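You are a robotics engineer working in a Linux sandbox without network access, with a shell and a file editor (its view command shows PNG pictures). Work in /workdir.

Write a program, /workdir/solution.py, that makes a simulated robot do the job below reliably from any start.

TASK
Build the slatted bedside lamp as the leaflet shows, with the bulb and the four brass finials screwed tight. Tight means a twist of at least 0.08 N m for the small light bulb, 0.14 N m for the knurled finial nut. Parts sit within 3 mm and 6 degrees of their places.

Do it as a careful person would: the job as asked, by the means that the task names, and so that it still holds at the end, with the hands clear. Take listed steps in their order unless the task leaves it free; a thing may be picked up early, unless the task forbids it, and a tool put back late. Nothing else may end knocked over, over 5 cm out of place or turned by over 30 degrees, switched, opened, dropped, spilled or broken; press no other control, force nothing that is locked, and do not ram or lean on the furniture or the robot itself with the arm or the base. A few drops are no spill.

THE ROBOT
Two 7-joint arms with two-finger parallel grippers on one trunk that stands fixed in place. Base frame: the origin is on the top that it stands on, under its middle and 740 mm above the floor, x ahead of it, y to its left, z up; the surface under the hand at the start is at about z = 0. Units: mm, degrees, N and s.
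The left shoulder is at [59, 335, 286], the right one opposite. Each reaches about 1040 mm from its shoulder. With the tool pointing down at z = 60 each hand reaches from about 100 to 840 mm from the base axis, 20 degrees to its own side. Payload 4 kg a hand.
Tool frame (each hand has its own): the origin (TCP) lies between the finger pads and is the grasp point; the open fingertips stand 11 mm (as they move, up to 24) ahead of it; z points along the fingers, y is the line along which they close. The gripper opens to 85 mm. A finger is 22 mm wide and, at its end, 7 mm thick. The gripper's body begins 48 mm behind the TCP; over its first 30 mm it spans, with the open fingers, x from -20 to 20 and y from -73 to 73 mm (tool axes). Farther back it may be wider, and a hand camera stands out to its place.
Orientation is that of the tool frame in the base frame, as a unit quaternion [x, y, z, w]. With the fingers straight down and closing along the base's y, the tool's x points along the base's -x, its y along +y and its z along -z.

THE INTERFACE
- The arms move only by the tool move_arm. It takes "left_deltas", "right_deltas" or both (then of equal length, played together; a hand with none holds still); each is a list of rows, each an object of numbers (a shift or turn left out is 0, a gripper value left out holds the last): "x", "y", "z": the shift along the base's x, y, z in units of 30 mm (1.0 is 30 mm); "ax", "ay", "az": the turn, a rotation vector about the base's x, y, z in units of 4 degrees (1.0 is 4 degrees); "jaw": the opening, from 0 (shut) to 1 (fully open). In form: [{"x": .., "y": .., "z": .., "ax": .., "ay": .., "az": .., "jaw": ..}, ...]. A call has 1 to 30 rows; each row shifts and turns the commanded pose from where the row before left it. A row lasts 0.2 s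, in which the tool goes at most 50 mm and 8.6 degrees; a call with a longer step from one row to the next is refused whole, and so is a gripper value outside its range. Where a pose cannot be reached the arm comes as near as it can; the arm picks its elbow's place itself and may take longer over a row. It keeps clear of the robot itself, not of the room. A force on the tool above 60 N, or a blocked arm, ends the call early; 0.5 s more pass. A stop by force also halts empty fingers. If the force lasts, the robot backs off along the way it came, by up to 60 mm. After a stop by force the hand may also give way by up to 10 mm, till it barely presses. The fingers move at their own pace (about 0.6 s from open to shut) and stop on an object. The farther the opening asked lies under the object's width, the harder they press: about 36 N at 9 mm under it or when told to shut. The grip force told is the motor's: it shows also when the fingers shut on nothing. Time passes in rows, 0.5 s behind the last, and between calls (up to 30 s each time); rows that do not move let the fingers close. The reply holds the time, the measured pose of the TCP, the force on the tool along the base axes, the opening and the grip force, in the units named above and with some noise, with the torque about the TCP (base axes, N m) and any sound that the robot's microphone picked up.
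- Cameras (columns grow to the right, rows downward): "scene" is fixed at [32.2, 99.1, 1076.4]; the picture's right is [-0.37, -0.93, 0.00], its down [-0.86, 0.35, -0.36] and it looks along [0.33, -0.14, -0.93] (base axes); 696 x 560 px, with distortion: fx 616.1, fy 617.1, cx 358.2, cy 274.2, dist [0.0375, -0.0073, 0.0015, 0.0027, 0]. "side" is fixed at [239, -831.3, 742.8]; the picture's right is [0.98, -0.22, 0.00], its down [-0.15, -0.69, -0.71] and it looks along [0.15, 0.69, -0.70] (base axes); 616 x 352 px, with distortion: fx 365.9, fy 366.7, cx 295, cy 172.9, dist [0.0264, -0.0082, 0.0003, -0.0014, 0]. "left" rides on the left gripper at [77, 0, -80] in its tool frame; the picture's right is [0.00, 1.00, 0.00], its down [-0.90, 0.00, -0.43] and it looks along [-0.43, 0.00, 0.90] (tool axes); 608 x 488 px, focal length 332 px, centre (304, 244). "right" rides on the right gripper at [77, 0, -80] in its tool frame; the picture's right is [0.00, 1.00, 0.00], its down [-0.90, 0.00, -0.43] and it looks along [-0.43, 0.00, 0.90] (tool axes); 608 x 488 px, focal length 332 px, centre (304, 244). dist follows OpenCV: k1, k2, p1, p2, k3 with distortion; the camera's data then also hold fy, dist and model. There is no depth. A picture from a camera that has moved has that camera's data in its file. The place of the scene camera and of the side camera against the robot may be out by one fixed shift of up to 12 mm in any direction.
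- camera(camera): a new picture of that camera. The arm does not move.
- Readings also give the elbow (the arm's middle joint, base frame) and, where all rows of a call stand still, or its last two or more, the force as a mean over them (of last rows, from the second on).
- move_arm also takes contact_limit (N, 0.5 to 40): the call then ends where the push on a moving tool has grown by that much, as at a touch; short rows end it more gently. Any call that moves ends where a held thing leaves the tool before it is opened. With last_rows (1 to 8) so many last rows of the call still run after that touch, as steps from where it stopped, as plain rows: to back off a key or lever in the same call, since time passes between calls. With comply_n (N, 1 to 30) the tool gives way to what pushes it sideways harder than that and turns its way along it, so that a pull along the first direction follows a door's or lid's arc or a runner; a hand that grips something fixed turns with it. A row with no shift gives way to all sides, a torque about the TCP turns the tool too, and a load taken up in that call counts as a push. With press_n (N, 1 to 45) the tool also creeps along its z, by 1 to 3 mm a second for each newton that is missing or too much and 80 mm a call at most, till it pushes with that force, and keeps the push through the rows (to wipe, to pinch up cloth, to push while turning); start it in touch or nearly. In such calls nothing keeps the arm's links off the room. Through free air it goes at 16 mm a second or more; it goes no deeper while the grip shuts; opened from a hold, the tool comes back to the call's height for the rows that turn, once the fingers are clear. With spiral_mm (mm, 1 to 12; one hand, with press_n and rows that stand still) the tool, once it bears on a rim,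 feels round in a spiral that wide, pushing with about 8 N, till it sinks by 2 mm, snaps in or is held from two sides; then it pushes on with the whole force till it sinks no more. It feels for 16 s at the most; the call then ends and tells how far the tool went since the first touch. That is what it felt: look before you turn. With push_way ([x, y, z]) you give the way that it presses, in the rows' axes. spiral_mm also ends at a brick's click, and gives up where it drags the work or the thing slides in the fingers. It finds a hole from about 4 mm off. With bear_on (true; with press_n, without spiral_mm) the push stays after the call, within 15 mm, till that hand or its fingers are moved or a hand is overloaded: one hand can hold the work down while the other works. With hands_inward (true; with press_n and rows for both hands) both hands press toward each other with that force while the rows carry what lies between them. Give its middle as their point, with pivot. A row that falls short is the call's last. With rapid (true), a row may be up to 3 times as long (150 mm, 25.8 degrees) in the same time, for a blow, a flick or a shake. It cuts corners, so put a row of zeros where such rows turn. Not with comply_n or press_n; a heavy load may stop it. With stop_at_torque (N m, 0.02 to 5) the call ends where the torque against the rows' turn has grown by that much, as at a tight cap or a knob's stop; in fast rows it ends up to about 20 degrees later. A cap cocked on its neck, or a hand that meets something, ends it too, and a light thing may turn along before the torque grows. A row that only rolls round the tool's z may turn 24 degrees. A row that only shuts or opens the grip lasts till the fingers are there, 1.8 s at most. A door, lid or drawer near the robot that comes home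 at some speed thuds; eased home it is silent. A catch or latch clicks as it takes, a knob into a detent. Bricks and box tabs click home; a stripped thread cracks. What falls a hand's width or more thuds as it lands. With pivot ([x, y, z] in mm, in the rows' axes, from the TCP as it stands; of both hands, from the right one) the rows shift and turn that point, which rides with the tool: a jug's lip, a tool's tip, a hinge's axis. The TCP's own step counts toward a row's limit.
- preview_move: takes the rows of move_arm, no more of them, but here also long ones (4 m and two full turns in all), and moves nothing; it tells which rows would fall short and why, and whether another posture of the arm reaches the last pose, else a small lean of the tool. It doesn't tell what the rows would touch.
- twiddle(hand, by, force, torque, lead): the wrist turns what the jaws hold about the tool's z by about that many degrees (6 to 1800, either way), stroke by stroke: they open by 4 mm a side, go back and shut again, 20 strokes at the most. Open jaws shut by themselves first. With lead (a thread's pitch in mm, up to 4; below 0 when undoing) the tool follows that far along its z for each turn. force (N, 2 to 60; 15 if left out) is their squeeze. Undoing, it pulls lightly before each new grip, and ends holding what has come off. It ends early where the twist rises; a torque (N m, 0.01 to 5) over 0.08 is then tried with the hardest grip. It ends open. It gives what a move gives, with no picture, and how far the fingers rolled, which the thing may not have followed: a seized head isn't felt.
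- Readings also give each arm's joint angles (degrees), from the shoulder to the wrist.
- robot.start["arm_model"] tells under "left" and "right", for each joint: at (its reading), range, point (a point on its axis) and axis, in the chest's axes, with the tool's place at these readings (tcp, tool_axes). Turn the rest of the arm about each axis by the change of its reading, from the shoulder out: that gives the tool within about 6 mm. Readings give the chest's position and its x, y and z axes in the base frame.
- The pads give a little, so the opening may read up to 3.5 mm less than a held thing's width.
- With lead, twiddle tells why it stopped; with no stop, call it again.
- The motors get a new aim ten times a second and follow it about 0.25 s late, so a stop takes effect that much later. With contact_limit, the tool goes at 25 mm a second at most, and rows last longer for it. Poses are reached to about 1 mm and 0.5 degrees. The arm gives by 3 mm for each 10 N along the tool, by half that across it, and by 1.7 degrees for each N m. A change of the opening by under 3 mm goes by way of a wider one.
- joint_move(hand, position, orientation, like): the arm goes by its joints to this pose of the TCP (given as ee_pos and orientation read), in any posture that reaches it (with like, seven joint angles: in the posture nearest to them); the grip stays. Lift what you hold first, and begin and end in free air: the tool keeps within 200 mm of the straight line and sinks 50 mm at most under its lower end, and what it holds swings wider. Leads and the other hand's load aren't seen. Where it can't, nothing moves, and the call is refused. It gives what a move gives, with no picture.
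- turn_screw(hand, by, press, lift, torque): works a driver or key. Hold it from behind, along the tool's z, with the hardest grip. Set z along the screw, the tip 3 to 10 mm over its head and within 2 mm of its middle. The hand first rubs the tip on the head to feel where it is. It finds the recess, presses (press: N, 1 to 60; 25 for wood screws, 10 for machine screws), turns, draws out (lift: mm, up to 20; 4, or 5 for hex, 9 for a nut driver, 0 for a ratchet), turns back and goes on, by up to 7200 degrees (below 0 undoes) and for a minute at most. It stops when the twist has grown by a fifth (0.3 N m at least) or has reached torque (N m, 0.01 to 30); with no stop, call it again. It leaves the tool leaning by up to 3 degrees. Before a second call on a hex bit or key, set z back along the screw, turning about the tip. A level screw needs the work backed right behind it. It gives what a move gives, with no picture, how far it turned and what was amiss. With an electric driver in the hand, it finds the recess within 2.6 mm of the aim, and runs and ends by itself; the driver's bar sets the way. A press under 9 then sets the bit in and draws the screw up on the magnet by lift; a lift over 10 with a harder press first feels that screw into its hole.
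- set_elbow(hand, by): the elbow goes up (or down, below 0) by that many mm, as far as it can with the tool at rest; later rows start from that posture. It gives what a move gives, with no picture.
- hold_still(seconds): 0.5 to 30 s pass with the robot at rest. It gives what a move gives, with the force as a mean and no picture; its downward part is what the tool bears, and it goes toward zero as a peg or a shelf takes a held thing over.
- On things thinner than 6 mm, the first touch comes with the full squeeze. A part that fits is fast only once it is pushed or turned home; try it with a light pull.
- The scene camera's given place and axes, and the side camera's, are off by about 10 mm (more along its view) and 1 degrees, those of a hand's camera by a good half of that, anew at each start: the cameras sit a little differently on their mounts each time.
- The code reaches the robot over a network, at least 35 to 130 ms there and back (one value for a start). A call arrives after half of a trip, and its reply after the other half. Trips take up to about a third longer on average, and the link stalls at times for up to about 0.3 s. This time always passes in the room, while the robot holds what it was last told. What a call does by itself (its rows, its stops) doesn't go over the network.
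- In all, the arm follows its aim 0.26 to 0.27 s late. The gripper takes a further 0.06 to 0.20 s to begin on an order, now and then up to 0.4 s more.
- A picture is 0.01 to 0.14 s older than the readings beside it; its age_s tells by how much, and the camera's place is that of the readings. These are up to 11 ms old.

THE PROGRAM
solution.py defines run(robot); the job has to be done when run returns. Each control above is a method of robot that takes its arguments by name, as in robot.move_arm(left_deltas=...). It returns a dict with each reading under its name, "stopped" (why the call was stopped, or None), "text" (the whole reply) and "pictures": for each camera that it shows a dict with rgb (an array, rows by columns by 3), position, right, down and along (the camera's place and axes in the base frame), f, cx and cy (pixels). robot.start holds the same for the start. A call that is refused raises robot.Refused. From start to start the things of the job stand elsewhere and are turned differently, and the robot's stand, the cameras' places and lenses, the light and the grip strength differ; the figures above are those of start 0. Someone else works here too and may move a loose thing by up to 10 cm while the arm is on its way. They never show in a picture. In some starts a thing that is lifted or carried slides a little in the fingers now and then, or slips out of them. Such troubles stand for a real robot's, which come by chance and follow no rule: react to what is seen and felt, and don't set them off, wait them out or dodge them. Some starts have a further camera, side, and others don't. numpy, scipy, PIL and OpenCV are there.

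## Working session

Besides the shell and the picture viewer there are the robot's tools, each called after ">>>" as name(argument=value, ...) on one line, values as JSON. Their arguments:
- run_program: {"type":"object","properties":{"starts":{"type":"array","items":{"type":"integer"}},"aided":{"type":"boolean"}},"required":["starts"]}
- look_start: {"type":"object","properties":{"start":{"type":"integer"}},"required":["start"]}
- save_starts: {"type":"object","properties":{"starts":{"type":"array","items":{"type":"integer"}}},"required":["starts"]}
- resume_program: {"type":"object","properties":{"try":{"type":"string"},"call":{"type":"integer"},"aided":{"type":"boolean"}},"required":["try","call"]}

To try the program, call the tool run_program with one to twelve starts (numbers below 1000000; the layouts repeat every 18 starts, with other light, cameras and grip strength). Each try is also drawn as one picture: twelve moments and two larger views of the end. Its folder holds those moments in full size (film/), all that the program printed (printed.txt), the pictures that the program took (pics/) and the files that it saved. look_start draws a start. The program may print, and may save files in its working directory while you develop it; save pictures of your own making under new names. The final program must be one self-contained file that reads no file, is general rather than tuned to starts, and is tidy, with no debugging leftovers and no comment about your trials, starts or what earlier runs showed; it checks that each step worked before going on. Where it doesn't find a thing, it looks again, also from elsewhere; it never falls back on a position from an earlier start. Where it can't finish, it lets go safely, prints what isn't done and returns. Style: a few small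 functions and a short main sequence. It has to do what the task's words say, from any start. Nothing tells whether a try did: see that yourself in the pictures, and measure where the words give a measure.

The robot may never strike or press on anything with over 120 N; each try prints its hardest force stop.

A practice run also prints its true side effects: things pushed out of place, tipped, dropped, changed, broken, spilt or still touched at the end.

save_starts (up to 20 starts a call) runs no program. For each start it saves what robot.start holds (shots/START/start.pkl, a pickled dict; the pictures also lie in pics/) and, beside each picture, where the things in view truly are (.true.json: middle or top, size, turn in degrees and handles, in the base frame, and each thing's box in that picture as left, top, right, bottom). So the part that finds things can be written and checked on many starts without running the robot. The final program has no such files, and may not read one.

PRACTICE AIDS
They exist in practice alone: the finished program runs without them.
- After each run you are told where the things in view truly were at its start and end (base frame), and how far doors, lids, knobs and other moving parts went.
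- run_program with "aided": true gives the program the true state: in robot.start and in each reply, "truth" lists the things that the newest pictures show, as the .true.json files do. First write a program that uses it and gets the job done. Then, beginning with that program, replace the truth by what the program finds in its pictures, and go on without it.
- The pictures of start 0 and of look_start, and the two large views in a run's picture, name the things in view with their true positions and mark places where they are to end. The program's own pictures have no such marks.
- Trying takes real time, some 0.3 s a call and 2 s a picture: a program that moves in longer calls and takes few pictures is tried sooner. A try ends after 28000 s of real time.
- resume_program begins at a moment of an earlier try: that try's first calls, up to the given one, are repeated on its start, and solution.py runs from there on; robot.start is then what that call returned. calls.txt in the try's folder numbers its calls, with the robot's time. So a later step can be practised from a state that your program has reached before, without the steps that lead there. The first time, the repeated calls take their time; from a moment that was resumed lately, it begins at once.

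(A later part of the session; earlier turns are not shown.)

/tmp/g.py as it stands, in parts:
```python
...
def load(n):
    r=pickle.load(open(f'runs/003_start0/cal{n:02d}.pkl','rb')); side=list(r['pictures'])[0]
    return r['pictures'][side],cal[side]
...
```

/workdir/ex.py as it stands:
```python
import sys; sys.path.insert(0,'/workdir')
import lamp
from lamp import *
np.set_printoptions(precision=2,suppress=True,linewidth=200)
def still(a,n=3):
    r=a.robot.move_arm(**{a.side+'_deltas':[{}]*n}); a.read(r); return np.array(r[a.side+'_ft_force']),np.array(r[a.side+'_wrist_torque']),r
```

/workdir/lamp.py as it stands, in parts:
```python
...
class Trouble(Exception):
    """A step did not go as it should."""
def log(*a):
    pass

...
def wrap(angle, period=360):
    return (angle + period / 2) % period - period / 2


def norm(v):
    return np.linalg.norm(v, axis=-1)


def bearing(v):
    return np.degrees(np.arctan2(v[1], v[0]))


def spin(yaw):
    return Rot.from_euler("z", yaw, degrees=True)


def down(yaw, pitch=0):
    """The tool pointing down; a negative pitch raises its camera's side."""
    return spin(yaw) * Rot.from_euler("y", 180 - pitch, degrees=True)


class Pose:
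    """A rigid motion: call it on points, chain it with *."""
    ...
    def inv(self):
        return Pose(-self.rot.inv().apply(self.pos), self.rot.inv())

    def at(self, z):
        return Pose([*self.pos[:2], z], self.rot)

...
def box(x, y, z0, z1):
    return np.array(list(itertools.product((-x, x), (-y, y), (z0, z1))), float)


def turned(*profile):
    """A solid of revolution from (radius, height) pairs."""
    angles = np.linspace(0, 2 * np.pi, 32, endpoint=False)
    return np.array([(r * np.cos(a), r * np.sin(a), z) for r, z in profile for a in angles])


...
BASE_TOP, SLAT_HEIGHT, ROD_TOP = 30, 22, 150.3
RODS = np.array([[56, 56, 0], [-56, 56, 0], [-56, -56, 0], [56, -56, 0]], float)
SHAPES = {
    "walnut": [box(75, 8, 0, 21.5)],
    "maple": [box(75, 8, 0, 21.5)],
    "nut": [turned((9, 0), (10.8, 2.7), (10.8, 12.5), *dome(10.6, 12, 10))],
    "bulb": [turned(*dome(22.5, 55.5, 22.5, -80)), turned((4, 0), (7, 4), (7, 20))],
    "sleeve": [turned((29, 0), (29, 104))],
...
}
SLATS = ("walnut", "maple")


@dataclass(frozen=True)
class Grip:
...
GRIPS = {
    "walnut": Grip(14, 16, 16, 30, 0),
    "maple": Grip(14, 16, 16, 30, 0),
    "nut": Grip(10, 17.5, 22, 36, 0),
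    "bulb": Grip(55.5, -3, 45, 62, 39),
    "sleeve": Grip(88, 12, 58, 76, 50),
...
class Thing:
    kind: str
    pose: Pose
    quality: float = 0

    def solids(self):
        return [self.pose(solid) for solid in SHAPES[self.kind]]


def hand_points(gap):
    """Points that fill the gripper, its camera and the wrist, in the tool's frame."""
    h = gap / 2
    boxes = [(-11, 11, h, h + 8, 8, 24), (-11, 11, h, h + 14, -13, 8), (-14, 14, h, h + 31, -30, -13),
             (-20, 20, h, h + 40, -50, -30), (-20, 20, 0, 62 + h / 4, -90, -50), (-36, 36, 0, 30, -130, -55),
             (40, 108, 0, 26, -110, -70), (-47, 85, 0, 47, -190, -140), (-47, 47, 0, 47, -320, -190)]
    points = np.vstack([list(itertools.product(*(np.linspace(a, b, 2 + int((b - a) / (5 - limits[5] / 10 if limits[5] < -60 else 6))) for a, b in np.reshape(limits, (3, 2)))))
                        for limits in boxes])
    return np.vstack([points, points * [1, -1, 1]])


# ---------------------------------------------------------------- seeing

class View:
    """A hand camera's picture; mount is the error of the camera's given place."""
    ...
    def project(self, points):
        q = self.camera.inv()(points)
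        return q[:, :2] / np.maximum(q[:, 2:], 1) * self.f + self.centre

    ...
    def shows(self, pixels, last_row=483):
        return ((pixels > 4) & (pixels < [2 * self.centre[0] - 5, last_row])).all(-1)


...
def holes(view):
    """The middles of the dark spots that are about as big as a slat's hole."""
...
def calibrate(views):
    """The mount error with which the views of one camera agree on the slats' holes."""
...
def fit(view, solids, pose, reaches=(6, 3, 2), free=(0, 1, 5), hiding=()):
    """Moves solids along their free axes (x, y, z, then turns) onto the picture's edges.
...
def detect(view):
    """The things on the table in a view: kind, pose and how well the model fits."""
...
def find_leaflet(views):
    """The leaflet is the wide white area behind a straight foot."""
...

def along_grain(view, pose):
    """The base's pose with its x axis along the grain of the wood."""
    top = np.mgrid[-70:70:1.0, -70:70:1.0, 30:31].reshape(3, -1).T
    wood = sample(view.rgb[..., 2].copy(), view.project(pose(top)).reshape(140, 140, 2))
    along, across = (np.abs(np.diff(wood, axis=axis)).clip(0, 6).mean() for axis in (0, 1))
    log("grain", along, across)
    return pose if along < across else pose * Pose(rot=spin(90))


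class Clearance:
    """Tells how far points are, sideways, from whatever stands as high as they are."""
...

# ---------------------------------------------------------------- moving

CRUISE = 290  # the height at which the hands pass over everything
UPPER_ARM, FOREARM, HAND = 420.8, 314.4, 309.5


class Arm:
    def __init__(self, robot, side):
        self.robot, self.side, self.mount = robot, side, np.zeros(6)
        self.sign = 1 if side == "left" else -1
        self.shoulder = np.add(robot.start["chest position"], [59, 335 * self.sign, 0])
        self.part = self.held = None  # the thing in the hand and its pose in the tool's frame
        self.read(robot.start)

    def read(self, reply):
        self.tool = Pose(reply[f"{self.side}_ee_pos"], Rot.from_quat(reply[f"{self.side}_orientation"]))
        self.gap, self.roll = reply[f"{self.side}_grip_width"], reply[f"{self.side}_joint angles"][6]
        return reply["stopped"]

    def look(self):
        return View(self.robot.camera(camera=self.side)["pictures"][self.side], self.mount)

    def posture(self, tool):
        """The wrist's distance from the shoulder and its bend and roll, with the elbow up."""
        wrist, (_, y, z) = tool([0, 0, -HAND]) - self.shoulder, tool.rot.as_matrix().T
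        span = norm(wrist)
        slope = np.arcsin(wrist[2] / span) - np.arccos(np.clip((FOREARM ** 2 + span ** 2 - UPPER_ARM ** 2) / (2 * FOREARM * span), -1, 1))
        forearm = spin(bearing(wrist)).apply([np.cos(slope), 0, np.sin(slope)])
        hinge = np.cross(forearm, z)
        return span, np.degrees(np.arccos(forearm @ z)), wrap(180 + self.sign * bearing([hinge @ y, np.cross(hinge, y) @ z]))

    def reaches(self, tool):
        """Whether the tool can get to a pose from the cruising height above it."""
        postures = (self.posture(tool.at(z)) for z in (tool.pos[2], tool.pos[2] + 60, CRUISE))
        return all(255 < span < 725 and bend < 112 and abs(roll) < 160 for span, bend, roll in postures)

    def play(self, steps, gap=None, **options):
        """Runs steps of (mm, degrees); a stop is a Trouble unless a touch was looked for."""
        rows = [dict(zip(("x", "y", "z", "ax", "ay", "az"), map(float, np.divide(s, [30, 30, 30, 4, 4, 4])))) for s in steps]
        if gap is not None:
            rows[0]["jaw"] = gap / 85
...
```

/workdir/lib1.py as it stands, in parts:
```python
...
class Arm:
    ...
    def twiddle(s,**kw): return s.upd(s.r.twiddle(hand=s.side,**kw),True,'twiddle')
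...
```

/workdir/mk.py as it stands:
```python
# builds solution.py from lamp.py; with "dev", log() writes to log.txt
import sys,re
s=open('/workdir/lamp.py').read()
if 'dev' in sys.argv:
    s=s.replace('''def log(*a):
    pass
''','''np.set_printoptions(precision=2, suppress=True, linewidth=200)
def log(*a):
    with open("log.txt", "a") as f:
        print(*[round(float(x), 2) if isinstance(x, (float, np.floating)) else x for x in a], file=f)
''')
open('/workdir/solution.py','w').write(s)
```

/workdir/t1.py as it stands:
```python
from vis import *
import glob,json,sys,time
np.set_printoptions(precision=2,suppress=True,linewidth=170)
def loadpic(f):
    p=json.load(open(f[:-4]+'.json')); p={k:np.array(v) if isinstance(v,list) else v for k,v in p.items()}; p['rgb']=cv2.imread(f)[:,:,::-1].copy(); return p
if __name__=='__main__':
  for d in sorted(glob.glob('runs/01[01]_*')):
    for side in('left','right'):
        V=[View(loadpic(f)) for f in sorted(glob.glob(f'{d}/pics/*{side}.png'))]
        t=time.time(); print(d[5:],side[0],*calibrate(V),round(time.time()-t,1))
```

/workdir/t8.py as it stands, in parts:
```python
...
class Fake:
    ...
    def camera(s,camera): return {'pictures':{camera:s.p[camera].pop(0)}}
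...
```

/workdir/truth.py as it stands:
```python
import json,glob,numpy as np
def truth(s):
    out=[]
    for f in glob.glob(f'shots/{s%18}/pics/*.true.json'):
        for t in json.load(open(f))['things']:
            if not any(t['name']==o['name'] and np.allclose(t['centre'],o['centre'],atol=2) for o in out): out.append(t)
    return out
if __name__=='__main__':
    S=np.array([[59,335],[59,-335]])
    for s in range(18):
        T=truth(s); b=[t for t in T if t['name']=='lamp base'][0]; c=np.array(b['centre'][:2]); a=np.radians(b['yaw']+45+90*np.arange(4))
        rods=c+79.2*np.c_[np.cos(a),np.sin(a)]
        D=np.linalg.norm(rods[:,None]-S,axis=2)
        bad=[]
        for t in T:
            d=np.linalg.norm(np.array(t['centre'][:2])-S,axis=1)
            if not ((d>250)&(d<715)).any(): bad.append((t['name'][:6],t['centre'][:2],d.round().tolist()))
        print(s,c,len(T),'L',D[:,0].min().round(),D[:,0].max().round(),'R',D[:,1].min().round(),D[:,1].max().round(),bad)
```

```bash
cd /workdir && cp lamp.py lamp_v1.py && python - <<'E'
s=open('lamp.py').read()
head=s[:s.index('# ---------------------------------------------------------------- moving')]
a=head.index('def hand_points'); b=head.index('# ---------------------------------------------------------------- seeing')
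head=head[:a]+'''def filled(*limits):
    """Points that fill a box, at most 6 mm apart."""
    axes = [np.linspace(low, high, 2 + int((high - low) / 6)) for low, high in np.reshape(limits, (3, 2))]
    return np.stack(np.meshgrid(*axes), -1).reshape(-1, 3)


def hand_points(gap):
    """Points that fill the fingers, the gripper, its camera and the wrist, in the tool's frame."""
    h = gap / 2
    half = np.vstack([filled(-11, 11, h, h + 8, 8, 24), filled(-11, 11, h, h + 14, -13, 8),
                      filled(-14, 14, h, h + 31, -30, -13), filled(-20, 20, h, h + 40, -50, -30),
                      filled(-20, 20, 0, 62 + h / 4, -90, -50), filled(-36, 36, 0, 30, -130, -55),
                      filled(40, 108, 0, 26, -110, -70), filled(-47, 85, 0, 47, -190, -140)])
    return np.vstack([half, half * [1, -1, 1]])


'''+head[b:]
head=head.replace('''SLATS = ("walnut", "maple")
''','''SLATS = ("walnut", "maple")
HOLES = [turned((3.6, 21.5)) + [x, 0, 0] for x in (-56, 56)]
''').replace('Grip(14, 16, 16, 30, 0)','Grip(14, 16, 16, 28, 0)')
tail='''# ---------------------------------------------------------------- moving

CRUISE = 280  # the height at which the hands pass over everything
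UPPER_ARM, FOREARM, HAND = 420.8, 314.4, 309.5


def corner(a, b, opposite):
    """The angle between the sides a and b of a triangle."""
    return np.degrees(np.arccos(np.clip((a * a + b * b - opposite * opposite) / (2 * a * b), -1, 1)))


class Arm:
    def __init__(self, robot, side):
        self.robot, self.side, self.mount = robot, side, np.zeros(6)
        self.sign = 1 if side == "left" else -1
        self.shoulder = np.add(robot.start["chest position"], [59, 335 * self.sign, 0])
        self.part = self.held = None  # the thing in the hand and its pose in the tool's frame
        self.read(robot.start)

    def read(self, reply):
        self.tool = Pose(reply[f"{self.side}_ee_pos"], Rot.from_quat(reply[f"{self.side}_orientation"]))
        self.gap, self.roll = reply[f"{self.side}_grip_width"], reply[f"{self.side}_joint angles"][6]
        if reply["stopped"] or reply.get("sound"): log("    >", reply.get("time"), reply["stopped"], reply.get("sound"), self.tool.pos, self.gap)
        return reply["stopped"]

    def look(self):
        return View(self.robot.camera(camera=self.side)["pictures"][self.side], self.mount)

    def joints(self, tool):
        """The joint angles for a pose with the elbow up; the forearm's own roll is left out."""
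        wrist, (_, y, z) = tool([0, 0, -HAND]) - self.shoulder, tool.rot.as_matrix().T
        lean = np.degrees(np.arccos(wrist[2] / norm(wrist))) - corner(UPPER_ARM, norm(wrist), FOREARM)
        elbow = 180 - corner(UPPER_ARM, FOREARM, norm(wrist))
        forearm = Rot.from_euler("yz", [lean + elbow, bearing(wrist)], degrees=True).apply([0, 0, 1])
        hinge = np.cross(forearm, z)
        roll = wrap(180 + self.sign * bearing([hinge @ y, np.cross(hinge, y) @ z]))
        return np.array([-self.sign * bearing(wrist), lean, 0, elbow, 0, np.degrees(np.arccos(forearm @ z)), roll])

    def reaches(self, tool):
        """Whether the tool can get to a pose from the cruising height above it."""
        postures = (self.joints(tool.at(z)) for z in (tool.pos[2], tool.pos[2] + 60, CRUISE))
        return all(19 < q[3] < 142 and q[5] < 112 and abs(q[6]) < 160 for q in postures)

    def check(self, stop, expected=False):
        """Raises Trouble if the held part is gone or a move was stopped unexpectedly."""
        if self.part and (self.gap < GRIPS[self.part.kind].width - 4.5 or "left the tool" in (stop or "")):
            self.part = self.held = None
            raise Trouble("a part slipped out of the fingers")
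        if stop and not expected:
            raise Trouble(stop)
        return stop

    def play(self, steps, gap=None, **options):
        """Runs steps of (mm, degrees); gives the reason if a touch that was looked for stopped them."""
        rows = [dict(zip(("x", "y", "z", "ax", "ay", "az"), np.divide(step, [30, 30, 30, 4, 4, 4]).tolist())) for step in steps]
        if gap is not None:
            rows[0]["jaw"] = gap / 85
        return self.check(self.read(self.robot.move_arm(**{f"{self.side}_deltas": rows}, **options)), bool(options))

    def move(self, goal, step=45, gap=None, **options):
        """Goes straight to a pose."""
        change = np.r_[goal.pos - self.tool.pos, (goal.rot * self.tool.rot.inv()).as_rotvec(degrees=True)]
        count = min(30, int(max(norm(change[:3]) / step, norm(change[3:]) / 8)) + 1)
        return self.play([change / count] * count, gap, **options)

    def grip(self, gap):
        self.play([np.zeros(6)], gap)

    def release(self, gap):
        self.part = self.held = None
        self.grip(gap)

    def travel(self, goal):
        """Goes to a pose over everything, by the joints."""
        if self.tool.pos[2] < CRUISE - 10:
            self.move(self.tool.at(CRUISE))
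        above = goal.at(max(goal.pos[2], CRUISE))
        try:
            self.check(self.read(self.robot.joint_move(hand=self.side, position=above.pos.tolist(),
                                                       orientation=above.rot.as_quat().tolist(), like=self.joints(above).tolist())))
        except self.robot.Refused as refusal:
            raise Trouble(refusal)
        if goal.pos[2] < CRUISE:
            self.move(goal)
        if norm(self.tool.pos - goal.pos) > 12:
            raise Trouble("the arm fell short")

    def park(self):
        home = Pose([300, 620 * self.sign, 330], down(180 * self.sign))
        if norm(self.tool.pos - home.pos) > 30:
            self.travel(home)

    def foot(self):
        """The height of the held part's foot."""
        return (self.tool * self.held).pos[2]

    def lower(self, z, step=2, force=3):
        """Lowers the held part's foot to a height, or till it touches; gives the height reached."""
        self.move(self.tool.at(self.tool.pos[2] + z - self.foot()), step, contact_limit=force)
        log("  lower", round(z, 1), round(self.foot(), 1))
        return self.foot()

    def measure(self, view, pose, reaches, free):
        """Fits the part between the fingers to a picture."""
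        if self.part.kind in SLATS:
            return fit(view, HOLES, pose, reaches, free)
        fingers = [self.tool(box(12, 15, -50, 24) + [0, side * (self.gap / 2 + 14), 0]) for side in (-1, 1)]
        return fit(view, SHAPES[self.part.kind], pose, reaches, free, [pose.inv()(finger) for finger in fingers])


# ---------------------------------------------------------------- the table

SURVEY = [(400, 90, 310, 40, -5), (350, 280, 300, 80, 0), (270, 110, 330, 130, -15), (460, 200, 380, 170, -20),
          (320, 300, 290, 190, -5), (370, 250, 300, 280, -10), (330, 450, 360, 210, -15)]


class Table:
    """What is known of the loose things and of the lamp."""

    def __init__(self, robot):
        self.arms = [Arm(robot, side) for side in ("left", "right")]
        self.things, self.fixed, self.failed_grasps = [], [], []
        self.lamp, self.built = None, []

    def use(self, arm):
        """Gets the other arm out of the way."""
        self.arms[arm is self.arms[0]].park()

    def survey(self):
        """Looks the whole table over with both hands' cameras."""
        views = []
        for arm in self.arms:
            self.use(arm)
            arm.grip(85)
            for x, y, z, yaw, pitch in SURVEY:
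                arm.travel(Pose([x, y * arm.sign, z], down(yaw * arm.sign, pitch)))
                views.append(arm.look())
            if not arm.mount.any():
                arm.mount = calibrate(views[-len(SURVEY):])
        self.things, self.fixed = [], [find_leaflet(views), Thing("robot", Pose())]
        self.lamp = self.lamp or find_base(views)
        for view in views:
            self.note(view)
        log("survey", self.lamp.pos, self.lamp.yaw, self.fixed[0].pose.pos, self.fixed[0].pose.yaw, len(self.things), " ".join(f"{t.kind[:2]}{t.pose.pos[:2].round()}" for t in self.things))

    def note(self, view):
        """Takes in what a view shows; gives the things seen in it."""
        seen = []
        for kind, pose, score in detect(view):
            x, y, _ = self.fixed[0].pose.inv()(pose.pos)
            elsewhere = pose.pos[0] > 720 or (x > 0 and abs(y) < 210) or abs(self.lamp.inv()(pose.pos)).max() < 85
            if score > (0.5 if kind == "nut" else 0.7) and kind != "base" and not elsewhere:
                thing = next((t for t in self.things if t.kind == kind and norm(t.pose.pos - pose.pos) < 15), None)
                if thing is None:
                    self.things.append(thing := Thing(kind, pose))
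                    if self.built: log("  new", kind, pose.pos, score)
                quality = score / norm(view.camera.pos - pose.pos)
                if quality > min(thing.quality, 1 / 300):
                    thing.pose, thing.quality = pose, quality
                seen.append(thing)
        return seen

    def clearance(self, things, built):
        return Clearance(solids_of(things + self.fixed) + [self.lamp(solid) for solid in SHAPES["base"] + solids_of(built)])

    def lamp_view(self, yaw):
        return Pose(self.lamp.pos + spin(yaw).apply([25, 0, CRUISE]), down(yaw))

    def measure_lamp(self, view):
        """Finds the lamp anew, searching around if it has been moved; tells whether it had stayed put."""
        solids, before = solids_of(self.built), self.lamp
        pose, score = fit(view, SHAPES["base"] + solids, before, (8, 4, 2))
        log("  lamp", pose.pos[:2], round(pose.yaw, 2), round(score, 2))
        if score < 0.55:
            guesses = (before * Pose([x, y, 0]) for x, y in itertools.product(range(-100, 101, 25), repeat=2))
            pose, score = max((fit(view, SHAPES["base"], guess, (20, 12, 6, 2), hiding=solids) for guess in guesses), key=lambda found: found[1])
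            log("  searched", pose.pos[:2], round(pose.yaw, 2), round(score, 2))
        if score < 0.45:
            raise Trouble("the lamp is not where it was")
        self.lamp = fit(view, SHAPES["base"], pose, (2, 2), hiding=solids)[0]
        return norm(self.lamp.pos - before.pos) < 10


# ---------------------------------------------------------------- picking up and putting down

def turns(kind):
    """The turns that leave a part as it is."""
    return [Pose(rot=spin(yaw)) for yaw in range(0, 360, 180 if kind in SLATS else 15)]


def grasp(kind, offset=0, pitch=0):
    """The tool's pose in a part's frame."""
    grip = GRIPS[kind]
    return Pose([offset, 0, grip.height + 9 * abs(np.sin(np.radians(pitch)))], down(0, pitch)) * Pose([0, 0, -grip.ahead])


def hover(tool):
    """The pose from which a grasp is approached."""
    return Pose(tool([0, 0, -50]) + [0, 0, 50], tool.rot)


def margin(room, kind, tool):
    """The room that the hand has on its way to a grasp."""
    points = hand_points(GRIPS[kind].opening)
    swept = np.vstack([tool(points), hover(tool)(points)])
    return room(swept) if swept[:, 2].min() > 2 else 0


def grasps(table, thing, room, placers=()):
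    """The ways to take up a part as (cost, arm, tool, direct); direct ones can go straight to the lamp."""
    offsets = (0, -10, 10, -30, 30, -50, 50) if thing.kind in SLATS else (0,)
    for turn, offset, pitch in itertools.product(turns(thing.kind), offsets, (0, -15, 15, -30, 30, -40, -50)):
        tool = thing.pose * turn * grasp(thing.kind, offset, pitch)
        arms = [arm for arm in table.arms if arm.reaches(tool) and arm.reaches(hover(tool))]
        free = margin(room, thing.kind, tool) if arms else 0
        for arm in arms * int(free >= 3):
            direct = pitch == 0 and abs(offset) <= 10 and arm in placers
            failures = sum(a is arm and norm(t([50, 0, -200]) - tool([50, 0, -200])) < 30 for a, t in table.failed_grasps)
            yield (60 * (not direct) + 40 * failures + abs(pitch) + abs(offset) / 3 + 2000 / min(free, 25) ** 2
                   + abs(arm.joints(tool)[6]) / 50 + norm(tool.pos - arm.shoulder) / 100), arm, tool, direct


def best_grasp(table, things, placers=()):
    """The first of some things that can be taken up, and the safest way to do so."""
    for thing in things:
        room = table.clearance([other for other in table.things if other is not thing], table.built)
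        options = list(grasps(table, thing, room, placers))
        if options:
            cost, arm, tool, direct = min(options, key=lambda option: option[0])
            log("plan", thing.kind, arm.side, thing.pose.pos[:2].round(), round(tool.yaw), direct, round(cost), (thing.pose.inv() * tool).pos.round(), margin(room, thing.kind, tool))
            return thing, arm, tool, direct
    raise Trouble("no suitable part is in sight and in reach")


def approach(table, arm, thing, tool):
    """Takes a close look at a part; gives the corrected grasp, or None if things have been moved."""
    planned = thing.pose
    table.use(arm)
    arm.grip(GRIPS[thing.kind].opening)
    arm.travel(hover(tool))
    if thing not in table.note(arm.look()):
        log("  not seen")
        table.things.remove(thing)
        arm.move(arm.tool.at(CRUISE))
        table.note(arm.look())
        return None
    turn = wrap(thing.pose.yaw - planned.yaw, 180) if thing.kind in SLATS else 0
    log("  seen", thing.pose.pos - planned.pos, round(turn, 2))
    tool = Pose(thing.pose.pos, spin(turn)) * Pose(-planned.pos) * tool
    room = table.clearance([other for other in table.things if other is not thing], table.built)
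    unmoved = norm(thing.pose.pos - planned.pos) < 5 and abs(turn) < 4
    return tool if unmoved and margin(room, thing.kind, tool) >= 2 else None


def pick(table, arm, thing, tool):
    """Takes up a part and measures how it sits in the fingers; gives False if things have been moved."""
    table.failed_grasps.append((arm, tool))
    tool, grip = approach(table, arm, thing, tool), GRIPS[thing.kind]
    if tool is None:
        return False
    for height in (45, 30):
        arm.move(tool * Pose([0, 0, -height]))
    if arm.move(tool, 5, contact_limit=8) or norm(arm.tool.pos - tool.pos) > 4:
        raise Trouble(f"the fingers did not get round the {thing.kind}")
    arm.grip(grip.squeeze)
    if abs(arm.gap - grip.width + 1) > 3.5:
        raise Trouble(f"the fingers missed the {thing.kind}")
    arm.part = thing
    centred = Pose(arm.tool(arm.tool.inv()(thing.pose.pos) * [1, 0, 1]), spin(arm.tool.yaw)).at(0)
    view = arm.look()
    pose, score = arm.measure(view, centred, (6, 3, 2), (0, 1, 5) if thing.kind in SLATS else (0, 1))
    log("  held", arm.gap, (centred.inv() * pose).pos, round(wrap(pose.yaw - centred.yaw), 2), round(score, 2))
    p, s = arm.measure(view, pose, (6, 3, 2), (0, 2)); log("  ref", (pose.inv() * p).pos, s)
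    if score < 0.3:
        arm.release(grip.opening)
        raise Trouble(f"the {thing.kind} is not where it should be in the fingers")
    arm.held = arm.tool.inv() * pose
    table.things.remove(thing)
    table.failed_grasps.pop()
    arm.move(hover(arm.tool), 20)
    return True


def set_aside(table, arm, takers):
    """Puts the held part on a free spot that one of the takers can pick it from."""
    kind, room, hand = arm.part.kind, table.clearance(table.things, table.built), arm.held.inv()
    size = np.ptp(SHAPES[kind][0], axis=0) / 2
    points = np.vstack([hand(hand_points(GRIPS[kind].opening))[::7], filled(-size[0], size[0], -size[1], size[1], 0, 0)])
    spots = [Pose([x, y, 0], spin(yaw)) for x in range(150, 560, 30) for y in range(-450, 331, 30)
             if room(np.array([[x, y, 0]])) > 35 and norm([x, y, 0] - table.lamp.pos) > 170 for yaw in range(0, 360, 45)]
    spots.sort(key=lambda spot: norm(spot.pos - arm.tool.pos) / 20 - 2 * min(room(spot(points)), 35))
    spot = next((spot for spot in spots if arm.reaches(spot * hand)
                 and any(t.reaches(spot * grasp(kind)) and norm(spot.pos - t.shoulder) > 410 for t in takers)), None)
    if spot is None:
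        raise Trouble("there is no free spot on the table")
    log("  aside", spot.pos, spot.yaw, room(spot(points)))
    arm.travel(spot.at(30) * hand)
    arm.lower(-3)
    table.things.append(Thing(kind, (arm.tool * arm.held).at(0)))
    arm.release(GRIPS[kind].opening)
    arm.move(hover(arm.tool), 20)


def make_room(table):
    """Moves away the parts that the growing lamp would put out of the hand's reach."""
    room = table.clearance([], PARTS)
    for thing in [t for t in table.things if t.kind in GRIPS and norm(t.pose.pos - table.lamp.pos) < 200]:
        if not any(grasps(table, thing, room)):
            log("make room")
            _, arm, tool, _ = best_grasp(table, [thing])
            if pick(table, arm, thing, tool):
                set_aside(table, arm, table.arms)


def ways_to_place(table, arm, part):
    """The poses of a part's seat, in the lamp's frame, at which an arm can work; the easiest first."""
    def tool(way):
        pose = table.lamp * way * grasp(part.kind)
        return pose.at(max(LOWEST, pose.pos[2]))
    ways = [part.pose * turn for turn in turns(part.kind)]
    ways = [way for way in ways if arm.reaches(tool(way)) and arm.reaches(table.lamp_view(tool(way).yaw))]
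    return sorted(ways, key=lambda way: abs(arm.joints(tool(way))[6]))


def fetch(table, part):
    """Gives an arm that holds a loose part so that it can bring it to its seat."""
    placers = [arm for arm in table.arms if ways_to_place(table, arm, part)]
    for _ in range(6):
        things = sorted((t for t in table.things if t.kind == part.kind), key=lambda t: (t.quality > 0, norm(t.pose.pos - table.lamp.pos)))
        thing, arm, tool, direct = best_grasp(table, things, placers)
        if pick(table, arm, thing, tool):
            if direct:
                return arm
            set_aside(table, arm, placers)
    raise Trouble(f"could not take up a {part.kind}")


# ---------------------------------------------------------------- assembling

LOWEST = 123     # with the TCP any lower over a slat's seat, the hand would meet the sleeve
SHOULDER = 136   # below their threads the rods are thicker
PARTS = [Thing("bulb", Pose([0, 0, 39])), Thing("sleeve", Pose([0, 0, BASE_TOP])),
         *(Thing(SLATS[layer % 2], Pose(rot=spin(90 * layer)) * Pose([0, side, BASE_TOP + layer * SLAT_HEIGHT]))
           for layer in range(5) for side in (-56, 56)),
         *(Thing("nut", Pose(rod).at(BASE_TOP + 5 * SLAT_HEIGHT)) for rod in RODS)]  # in the leaflet's order


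def line_up(table, arm, part, entry):
    """Looks at the lamp and the held part, then brings the part just above its way in."""
    for _ in range(3):
        ways = ways_to_place(table, arm, part)
        if not ways:
            raise Trouble("the lamp is out of this arm's reach")
        arm.travel(table.lamp_view((table.lamp * ways[0]).yaw))
        view = arm.look()
        if table.measure_lamp(view):
            break
    pose = arm.tool * arm.held
    p, s = arm.measure(view, pose, (6, 3, 2), (0, 2)); log("  carried", arm.gap, (pose.inv() * p).pos, s, arm.measure(view, pose, (2,), (0, 1))[1])
    goal = table.lamp * ways[0]
    arm.move(goal.at(max(arm.foot() - 50, 175)) * arm.held.inv())
    for height in (20, 11, 6, 3):
        if arm.move(goal.at(entry + height) * arm.held.inv(), 5, contact_limit=4):
            break
    e = goal.inv() * arm.tool * arm.held
    log("  lined", e.pos[:2], e.rot.as_rotvec(degrees=True), arm.foot())
    return goal


def wiggle(arm, attempt):
    """Sweeps the held slat to and fro under a light push, so that the rods find its holes."""
    t = np.linspace(0, 2 * np.pi, 11)[:, None]
    sweep, rock = np.r_[spin(70 * attempt).apply([3.5, 0, 0]), 0, 0, 0], np.r_[np.zeros(5), 1.2 * (-1) ** attempt]
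    arm.play(np.diff(np.sin(t) * sweep + np.sin(2 * t) * rock, axis=0), press_n=3)


def thread_slat(table, arm, part):
    """Threads a slat onto two rods; the upper layers press the lower ones home."""
    goal, seat = line_up(table, arm, part, ROD_TOP), part.pose.pos[2]
    floor = max(seat, LOWEST - arm.tool.pos[2] + arm.foot())
    for attempt in range(12):
        threaded = arm.foot() < SHOULDER - 4 or arm.lower(SHOULDER - 6) < SHOULDER - 4
        if threaded and arm.lower(floor - (4 if floor == seat else 0), 4, 8 + attempt) < floor + 1.5:
            return arm.release(24)
        if arm.foot() > ROD_TOP - 2:
            arm.move(goal.at(arm.foot()) * arm.held.inv())
        wiggle(arm, attempt)
    raise Trouble("the slat does not go down the rods")


def insert(table, arm, part, entry, depth):
    """Brings a round part down to where it rests in or on its counterpart."""
    line_up(table, arm, part, entry)
    if arm.lower(depth - 4) > depth + 2:
        arm.play([np.zeros(6)] * 3, press_n=5, spiral_mm=3)
        log("  spiral", arm.foot())
    if abs(arm.foot() - depth) > 3:
        raise Trouble(f"the {part.kind} does not go in")


def screw(arm, lead, torque):
    arm.play([np.zeros(6)] * 3, press_n=5)
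    log("  pressed", arm.foot())
    for _ in range(3):
        reply = arm.robot.twiddle(hand=arm.side, by=1800, force=15, lead=lead, torque=torque)
        stop = arm.read(reply)
        log("  twiddle", reply.get("time"), reply.get("fingers rolled"), reply.get("strokes"), round(arm.foot(), 1), arm.gap)
        if stop:
            return
    arm.part = None
    raise Trouble("the thread does not get tight")


def mount(table, part):
    arm = fetch(table, part)
    if part.kind in SLATS:
        thread_slat(table, arm, part)
    elif part.kind == "sleeve":
        insert(table, arm, part, 36, 30)
        arm.release(68)
    else:
        insert(table, arm, part, *{"bulb": (56, 47), "nut": (ROD_TOP, 146)}[part.kind])
        screw(arm, *{"bulb": (2.8, 0.12), "nut": (1, 0.19)}[part.kind])
        arm.release(GRIPS[part.kind].opening)
    others = solids_of(table.built)
    table.built.append(part)
    arm.move(arm.tool.at(CRUISE))
    arm.move(table.lamp_view(arm.tool.yaw))
    view = arm.look()
    table.measure_lamp(view)
    pose = table.lamp * part.pose
    p, s = fit(view, SHAPES[part.kind], pose, (3, 2), hiding=[part.pose.inv()(o) for o in others])
    log("  check", (pose.inv() * p).pos, round(s, 2))


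def free_hands(table):
    """Sets down whatever a hand still holds, opens the fingers and lifts them clear."""
    for arm in table.arms:
        if arm.part:
            arm.move(arm.tool.at(arm.tool.pos[2] + max(0, 165 - arm.foot())), 5, contact_limit=8)
            set_aside(table, arm, table.arms)
        elif arm.tool.pos[2] < CRUISE - 10:
            arm.grip(arm.gap + 8 if arm.gap < 77 else 85)
            arm.move(arm.tool.at(CRUISE))


def run(robot):
    table, troubles, stale = Table(robot), 0, True
    while len(table.built) < len(PARTS) and troubles < 5:
        try:
            if stale:
                free_hands(table)
                table.survey()
                stale = False
            make_room(table)
            mount(table, PARTS[len(table.built)])
        except Trouble as trouble:
            log("TROUBLE", trouble)
            troubles, stale = troubles + 1, True
    free_hands(table)
    for arm in table.arms:
        arm.park()
    for part in PARTS[len(table.built):]:
        print("Not mounted:", part.kind)
'''
head=head.replace('''    quality: float = 0

    def solids(self):
        return [self.pose(solid) for solid in SHAPES[self.kind]]
''','''    quality: float = 0  # of the best sighting


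def solids_of(things):
    return [thing.pose(solid) for thing in things for solid in SHAPES[thing.kind]]
''')
head=head.replace('''def along_grain(view, pose):
    """The base's pose with its x axis along the grain of the wood."""
''','''def find_base(views):
    """The base's pose in the view that shows it best, with its x axis along the grain of the wood."""
    found = [(score * view.shows(view.project(pose(SHAPES["base"][0])), 300).mean() - view.camera.pos[2] / 2000, view, pose)
             for view in views for kind, pose, score in detect(view) if kind == "base" and score > 0.6]
    if not found:
        raise Trouble("the lamp's base is not in sight")
    _, view, pose = max(found, key=lambda sighting: sighting[0])
''')
open('lamp.py','w').write(head+tail)
E
cat > t9.py <<'E'
# planning test on all 18 layouts from the truth
import lamp, pickle, time, sys
from lamp import *
from truth import truth
np.set_printoptions(precision=1,suppress=True,linewidth=200)
K={'walnut slat':'walnut','maple slat':'maple','small light bulb':'bulb','frosted sleeve':'sleeve','knurled finial nut':'nut'}
class Fake:
    start=pickle.load(open('shots/0/start.pkl','rb'))
for s in range(18):
    T=Table(Fake); T.fixed=[Thing('leaflet',Pose([800,0,0])),Thing('robot',Pose())]
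    for t in truth(s):
        p=Pose([*t['centre'][:2],0],spin(t['yaw']))
        if t['name']=='lamp base': T.lamp=p
        elif t['name'] in K: T.things.append(Thing(K[t['name']],p,1))
        elif 'block' in t['name'] or 'stand' in t['name']: T.things.append(Thing('block',p,1))
    t0=time.time(); room=T.clearance([],PARTS); out=[]
    for th in T.things:
        if th.kind in GRIPS and norm(th.pose.pos-T.lamp.pos)<200 and not any(grasps(T,th,room)): out.append(f'HEM {th.kind}{th.pose.pos[:2]}')
    last=[]
    lamp.log=lambda *a:last.append(a)
    for part in PARTS:
        pl=[a for a in T.arms if ways_to_place(T,a,part)]
        things=sorted((t for t in T.things if t.kind==part.kind),key=lambda t:norm(t.pose.pos-T.lamp.pos))
        if things:
            try:
                th,arm,tool,direct=best_grasp(T,things,pl); T.things.remove(th); a=last[-1]
                if not direct or a[-1]<9 or th is not things[0]: out.append(f"{len(T.built)}:{th.kind[0]}{a[2][0]}{a[3]}{'D' if direct else ''}{'' if th is things[0] else '*'} c{a[6]} m{a[-1]:.0f}")
            except Trouble: out.append(f'!! {part.kind} {[t.pose.pos[:2] for t in things]}')
        T.built.append(part)
    print(s,round(time.time()-t0),' | '.join(out),flush=True)
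E
timeout 570 python t9.py
```

```text
0 6 8:mr[ 206. -358.] c91 m86 | 11:wl[252. 372.] c82 m128
1 6 0:br[ 305. -330.] c83 m22 | 4:mr[217.  33.] c88 m18 | 6:wl[245. 314.] c81 m29 | 7:wl[204. 384.] c91 m106
2 5 0:br[ 289. -413.] c82 m175 | 8:ml[ 187. -368.] c91 m16 | 11:wr[220. 368.] c89 m19
3 5 HEM maple[ 243. -270.] | 2:wr[309. -20.] c85 m14 | 4:ml[ 243. -270.] c112 m9 | 5:mr[ 292. -326.] c77 m43 | 8:mr[ 188. -463.] c85 m111 | 11:wr[231. 310.] c81 m60
4 5 8:mr[ 261. -367.] c82 m136
5 5 7:wl[261. 309.] c82 m80
6 5 2:wl[ 187. -250.] c72 m31
7 5 2:wl[473. -23.]D c36 m8 | 5:ml[ 282. -303.] c81 m63 | 7:wl[53. 86.] c101 m20 | 8:mr[ 276. -403.] c77 m40 | 13:nl[290. 320.] c82 m23 | 14:nl[289. 369.] c82 m162
8 5 2:wr[501. -11.]D c71 m6 | 8:mr[ 290. -339.] c77 m89 | 14:nl[258. 339.] c81 m126
9 5 8:mr[ 273. -353.] c82 m37 | 11:wl[215. 429.] c96 m90
10 6 5:mr[ 252. -351.] c82 m95
11 6 8:mr[ 283. -417.] c78 m102 | 11:wl[226. 327.] c92 m113
12 6 2:wr[328. -28.] c92 m14 | 5:mr[ 203. -400.] c91 m120
13 5 9:mr[ 236. -424.] c92 m104 | 14:nl[286. 325.] c82 m152
14 5 14:nl[195. 460.] c81 m117
15 5 5:mr[ 272. -290.] c82 m60 | 9:mr[ 193. -411.] c91 m106
16 6 14:nl[341. 344.] c67 m175
17 5 3:wr[357. -13.] c80 m23 | 4:mr[ 257. -410.] c93 m20 | 8:mr[ 145. -508.] c82 m117 | 10:wl[445. 205.] c69 m92
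```

```bash
cd /workdir && cat > t10.py <<'E'
import lamp, glob, pickle, re, sys
from lamp import *
from t1 import loadpic
np.set_printoptions(precision=2,suppress=True,linewidth=200)
CAM=Pose([77,0,-80],Rot.from_matrix(np.array([[0,1,0],[-0.9,0,-0.43],[-0.43,0,0.9]]).T))
class Fake: start=pickle.load(open('shots/0/start.pkl','rb'))
def load(f,mount):
    v=View(loadpic(f),mount); return v
for s in (0,1,2,5):
    d=f'runs/012_start{s}'; L=open(d+'/log.txt').read().split('\n')
    M={k:np.array(re.findall(r'-?\d+\.?\d*',l.split(']')[0]),float) for k,l in zip(('left','right'),L[:2])}
    P=[f for f in sorted(glob.glob(d+'/pics/*.png')) if not '/000_' in f][14:]
    i=0
    for l in L[4:]:
        w=l.split()
        if not w: continue
        if w[0]=='plan': kind,side=w[1],w[2]
        if w[0] in('seen','check'): i+=1
        if w[0] in('held','carried'):
            a=Arm(Fake,side); v=load(P[i],M[side]); i+=1
            a.tool=v.given*CAM.inv(); a.gap=float(w[1]); a.part=Thing(kind,Pose())
            if w[0]=='held':
                c=np.array(re.findall(r'-?\d+\.?\d*',l.split('[')[1].split(']')[0]),float)
                st=Pose(a.tool(c),spin(a.tool.yaw)).at(0)
                pose,sc=a.measure(v,st,(6,3,2),(0,1,5) if kind in SLATS else (0,1)); held=a.tool.inv()*pose
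                print(s,kind,side[0],'held',(st.inv()*pose).pos,round(wrap(pose.yaw-st.yaw),2),round(sc,2),end='')
            pose=a.tool*held; p,sc=a.measure(v,pose,(6,3,2),(0,2))
            print(' |',w[0][0],(pose.inv()*p).pos[[0,2]],round(sc,2),end='' if w[0]=='held' else '\n')
    print()
E
python t10.py
```

```text
0 bulb r held [-0.04  0.21  0.  ] 0.0 0.83 | h [-0.19  0.25] 0.82 | c [-0.26  0.34] 0.7
0 sleeve r held [0.31 0.5  0.  ] 0.0 0.99 | h [-0.36  0.41] 0.99 | c [-0.41  0.46] 0.91
0 walnut l held [0.03 0.75 0.  ] -0.18 0.77 | h [ 0.11 -0.18] 0.78 | c [ 0.23 -0.31] 0.8

1 bulb r held [0.57 0.02 0.  ] 0.0 0.61 | h [-1.31  0.89] 0.73 | c [-1.44  0.83] 0.58
1 sleeve r held [0.43 0.15 0.  ] 0.0 1.0 | h [-0.32  0.37] 1.0 | c [-0.43  0.45] 0.93
1 walnut l held [0.78 0.18 0.  ] 0.11 1.0 | h [-0.22  0.24] 1.0 | c [0.3  2.02] 0.78
1 walnut r held [0.11 0.23 0.  ] -0.33 0.72 | h [-0.67  0.75] 0.91 | c [-0.42  0.54] 0.89

2 bulb r held [0.32 0.35 0.  ] 0.0 0.39 | h [-0.88  0.75] 0.592 bulb r held [1.31 0.11 0.  ] 0.0 0.63 | h [-1.51  0.97] 0.67 | c [-1.93  1.24] 0.71
2 sleeve l held [-0.18  0.77  0.  ] 0.0 1.0 | h [ 0.08 -0.11] 1.0 | c [ 0.13 -0.16] 0.92
2 walnut r held [-0.08  0.4   0.  ] -0.2 0.65 | h [-0.91  0.91] 0.95 | c [-0.87  0.88] 0.98
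2 walnut l held [-0.38  0.58  0.  ] -0.04 0.98 | h [-0.02  0.04] 0.98 | c [0.04 0.01] 0.93

5 bulb r held [1.9  0.17 0.  ] 0.0 0.63 | h [-1.43  1.01] 0.7 | c [-1.45  1.04] 0.67
5 sleeve r held [0.18 0.81 0.  ] 0.0 1.0 | h [-0.41  0.46] 1.0 | c [-0.46  0.49] 0.98
5 walnut l held [0.58 0.53 0.  ] -0.14 0.4 | h [-0.22  0.85] 0.78 | c [-0.21  0.75] 0.84
5 walnut l held [1.29 0.5  0.  ] 0.04 0.76 | h [-0.42  0.64] 0.96 | c [-0.23  0.51] 0.92
5 maple r held [-0.12  0.5   0.  ] 0.3 0.88 | h [-0.36  0.68] 1.0 | c [-0.27  0.63] 0.91
5 maple r held [1.37 0.6  0.  ] 0.24 0.82 | h [-0.43  0.61] 1.0 | c [-0.4   0.53] 0.93
5 walnut l held [1.17 0.58 0.  ] 0.39 0.78 | h [-0.53  0.58] 0.78 | c [-0.22  0.3 ] 0.92
```

```bash
cd /workdir && python - <<'E'
s=open('lamp.py').read()
s=s.replace('''(6, 3, 2), (0, 1, 5) if thing.kind in SLATS else (0, 1))''','''(6, 3, 2), (0, 1, 2, 5) if thing.kind in SLATS else (0, 1))''')
s=s.replace('''    arm.held = arm.tool.inv() * pose
''','''    arm.held = arm.tool.inv() * pose.at(0)
''')
s=s.replace('''p, s = arm.measure(view, pose, (6, 3, 2), (0, 2)); log("  ref", (pose.inv() * p).pos, s)''','''p, s = arm.measure(view, pose.at(0), (6, 3, 2), (0, 2)); log("  ref", (pose.at(0).inv() * p).pos, s)''')
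open('lamp.py','w').write(s)
E
python mk.py dev && python -m pyflakes solution.py 2>&1 | head; python - <<'E'
import pickle, numpy as np
from solution import *
class F: start=pickle.load(open('shots/0/start.pkl','rb'))
print(Arm(F,'left').joints(Pose([213,-25,290],down(85,30))).round(), Arm(F,'right').joints(Pose([150,270,290],down(145,0))).round())
E
rm -f log.txt
```

```text
python3.13: No module named pyflakes
[ 75.  33.   0.  72.   0. 103.  20.] [  81.   45.    0.   42.    0.   93. -116.]
```

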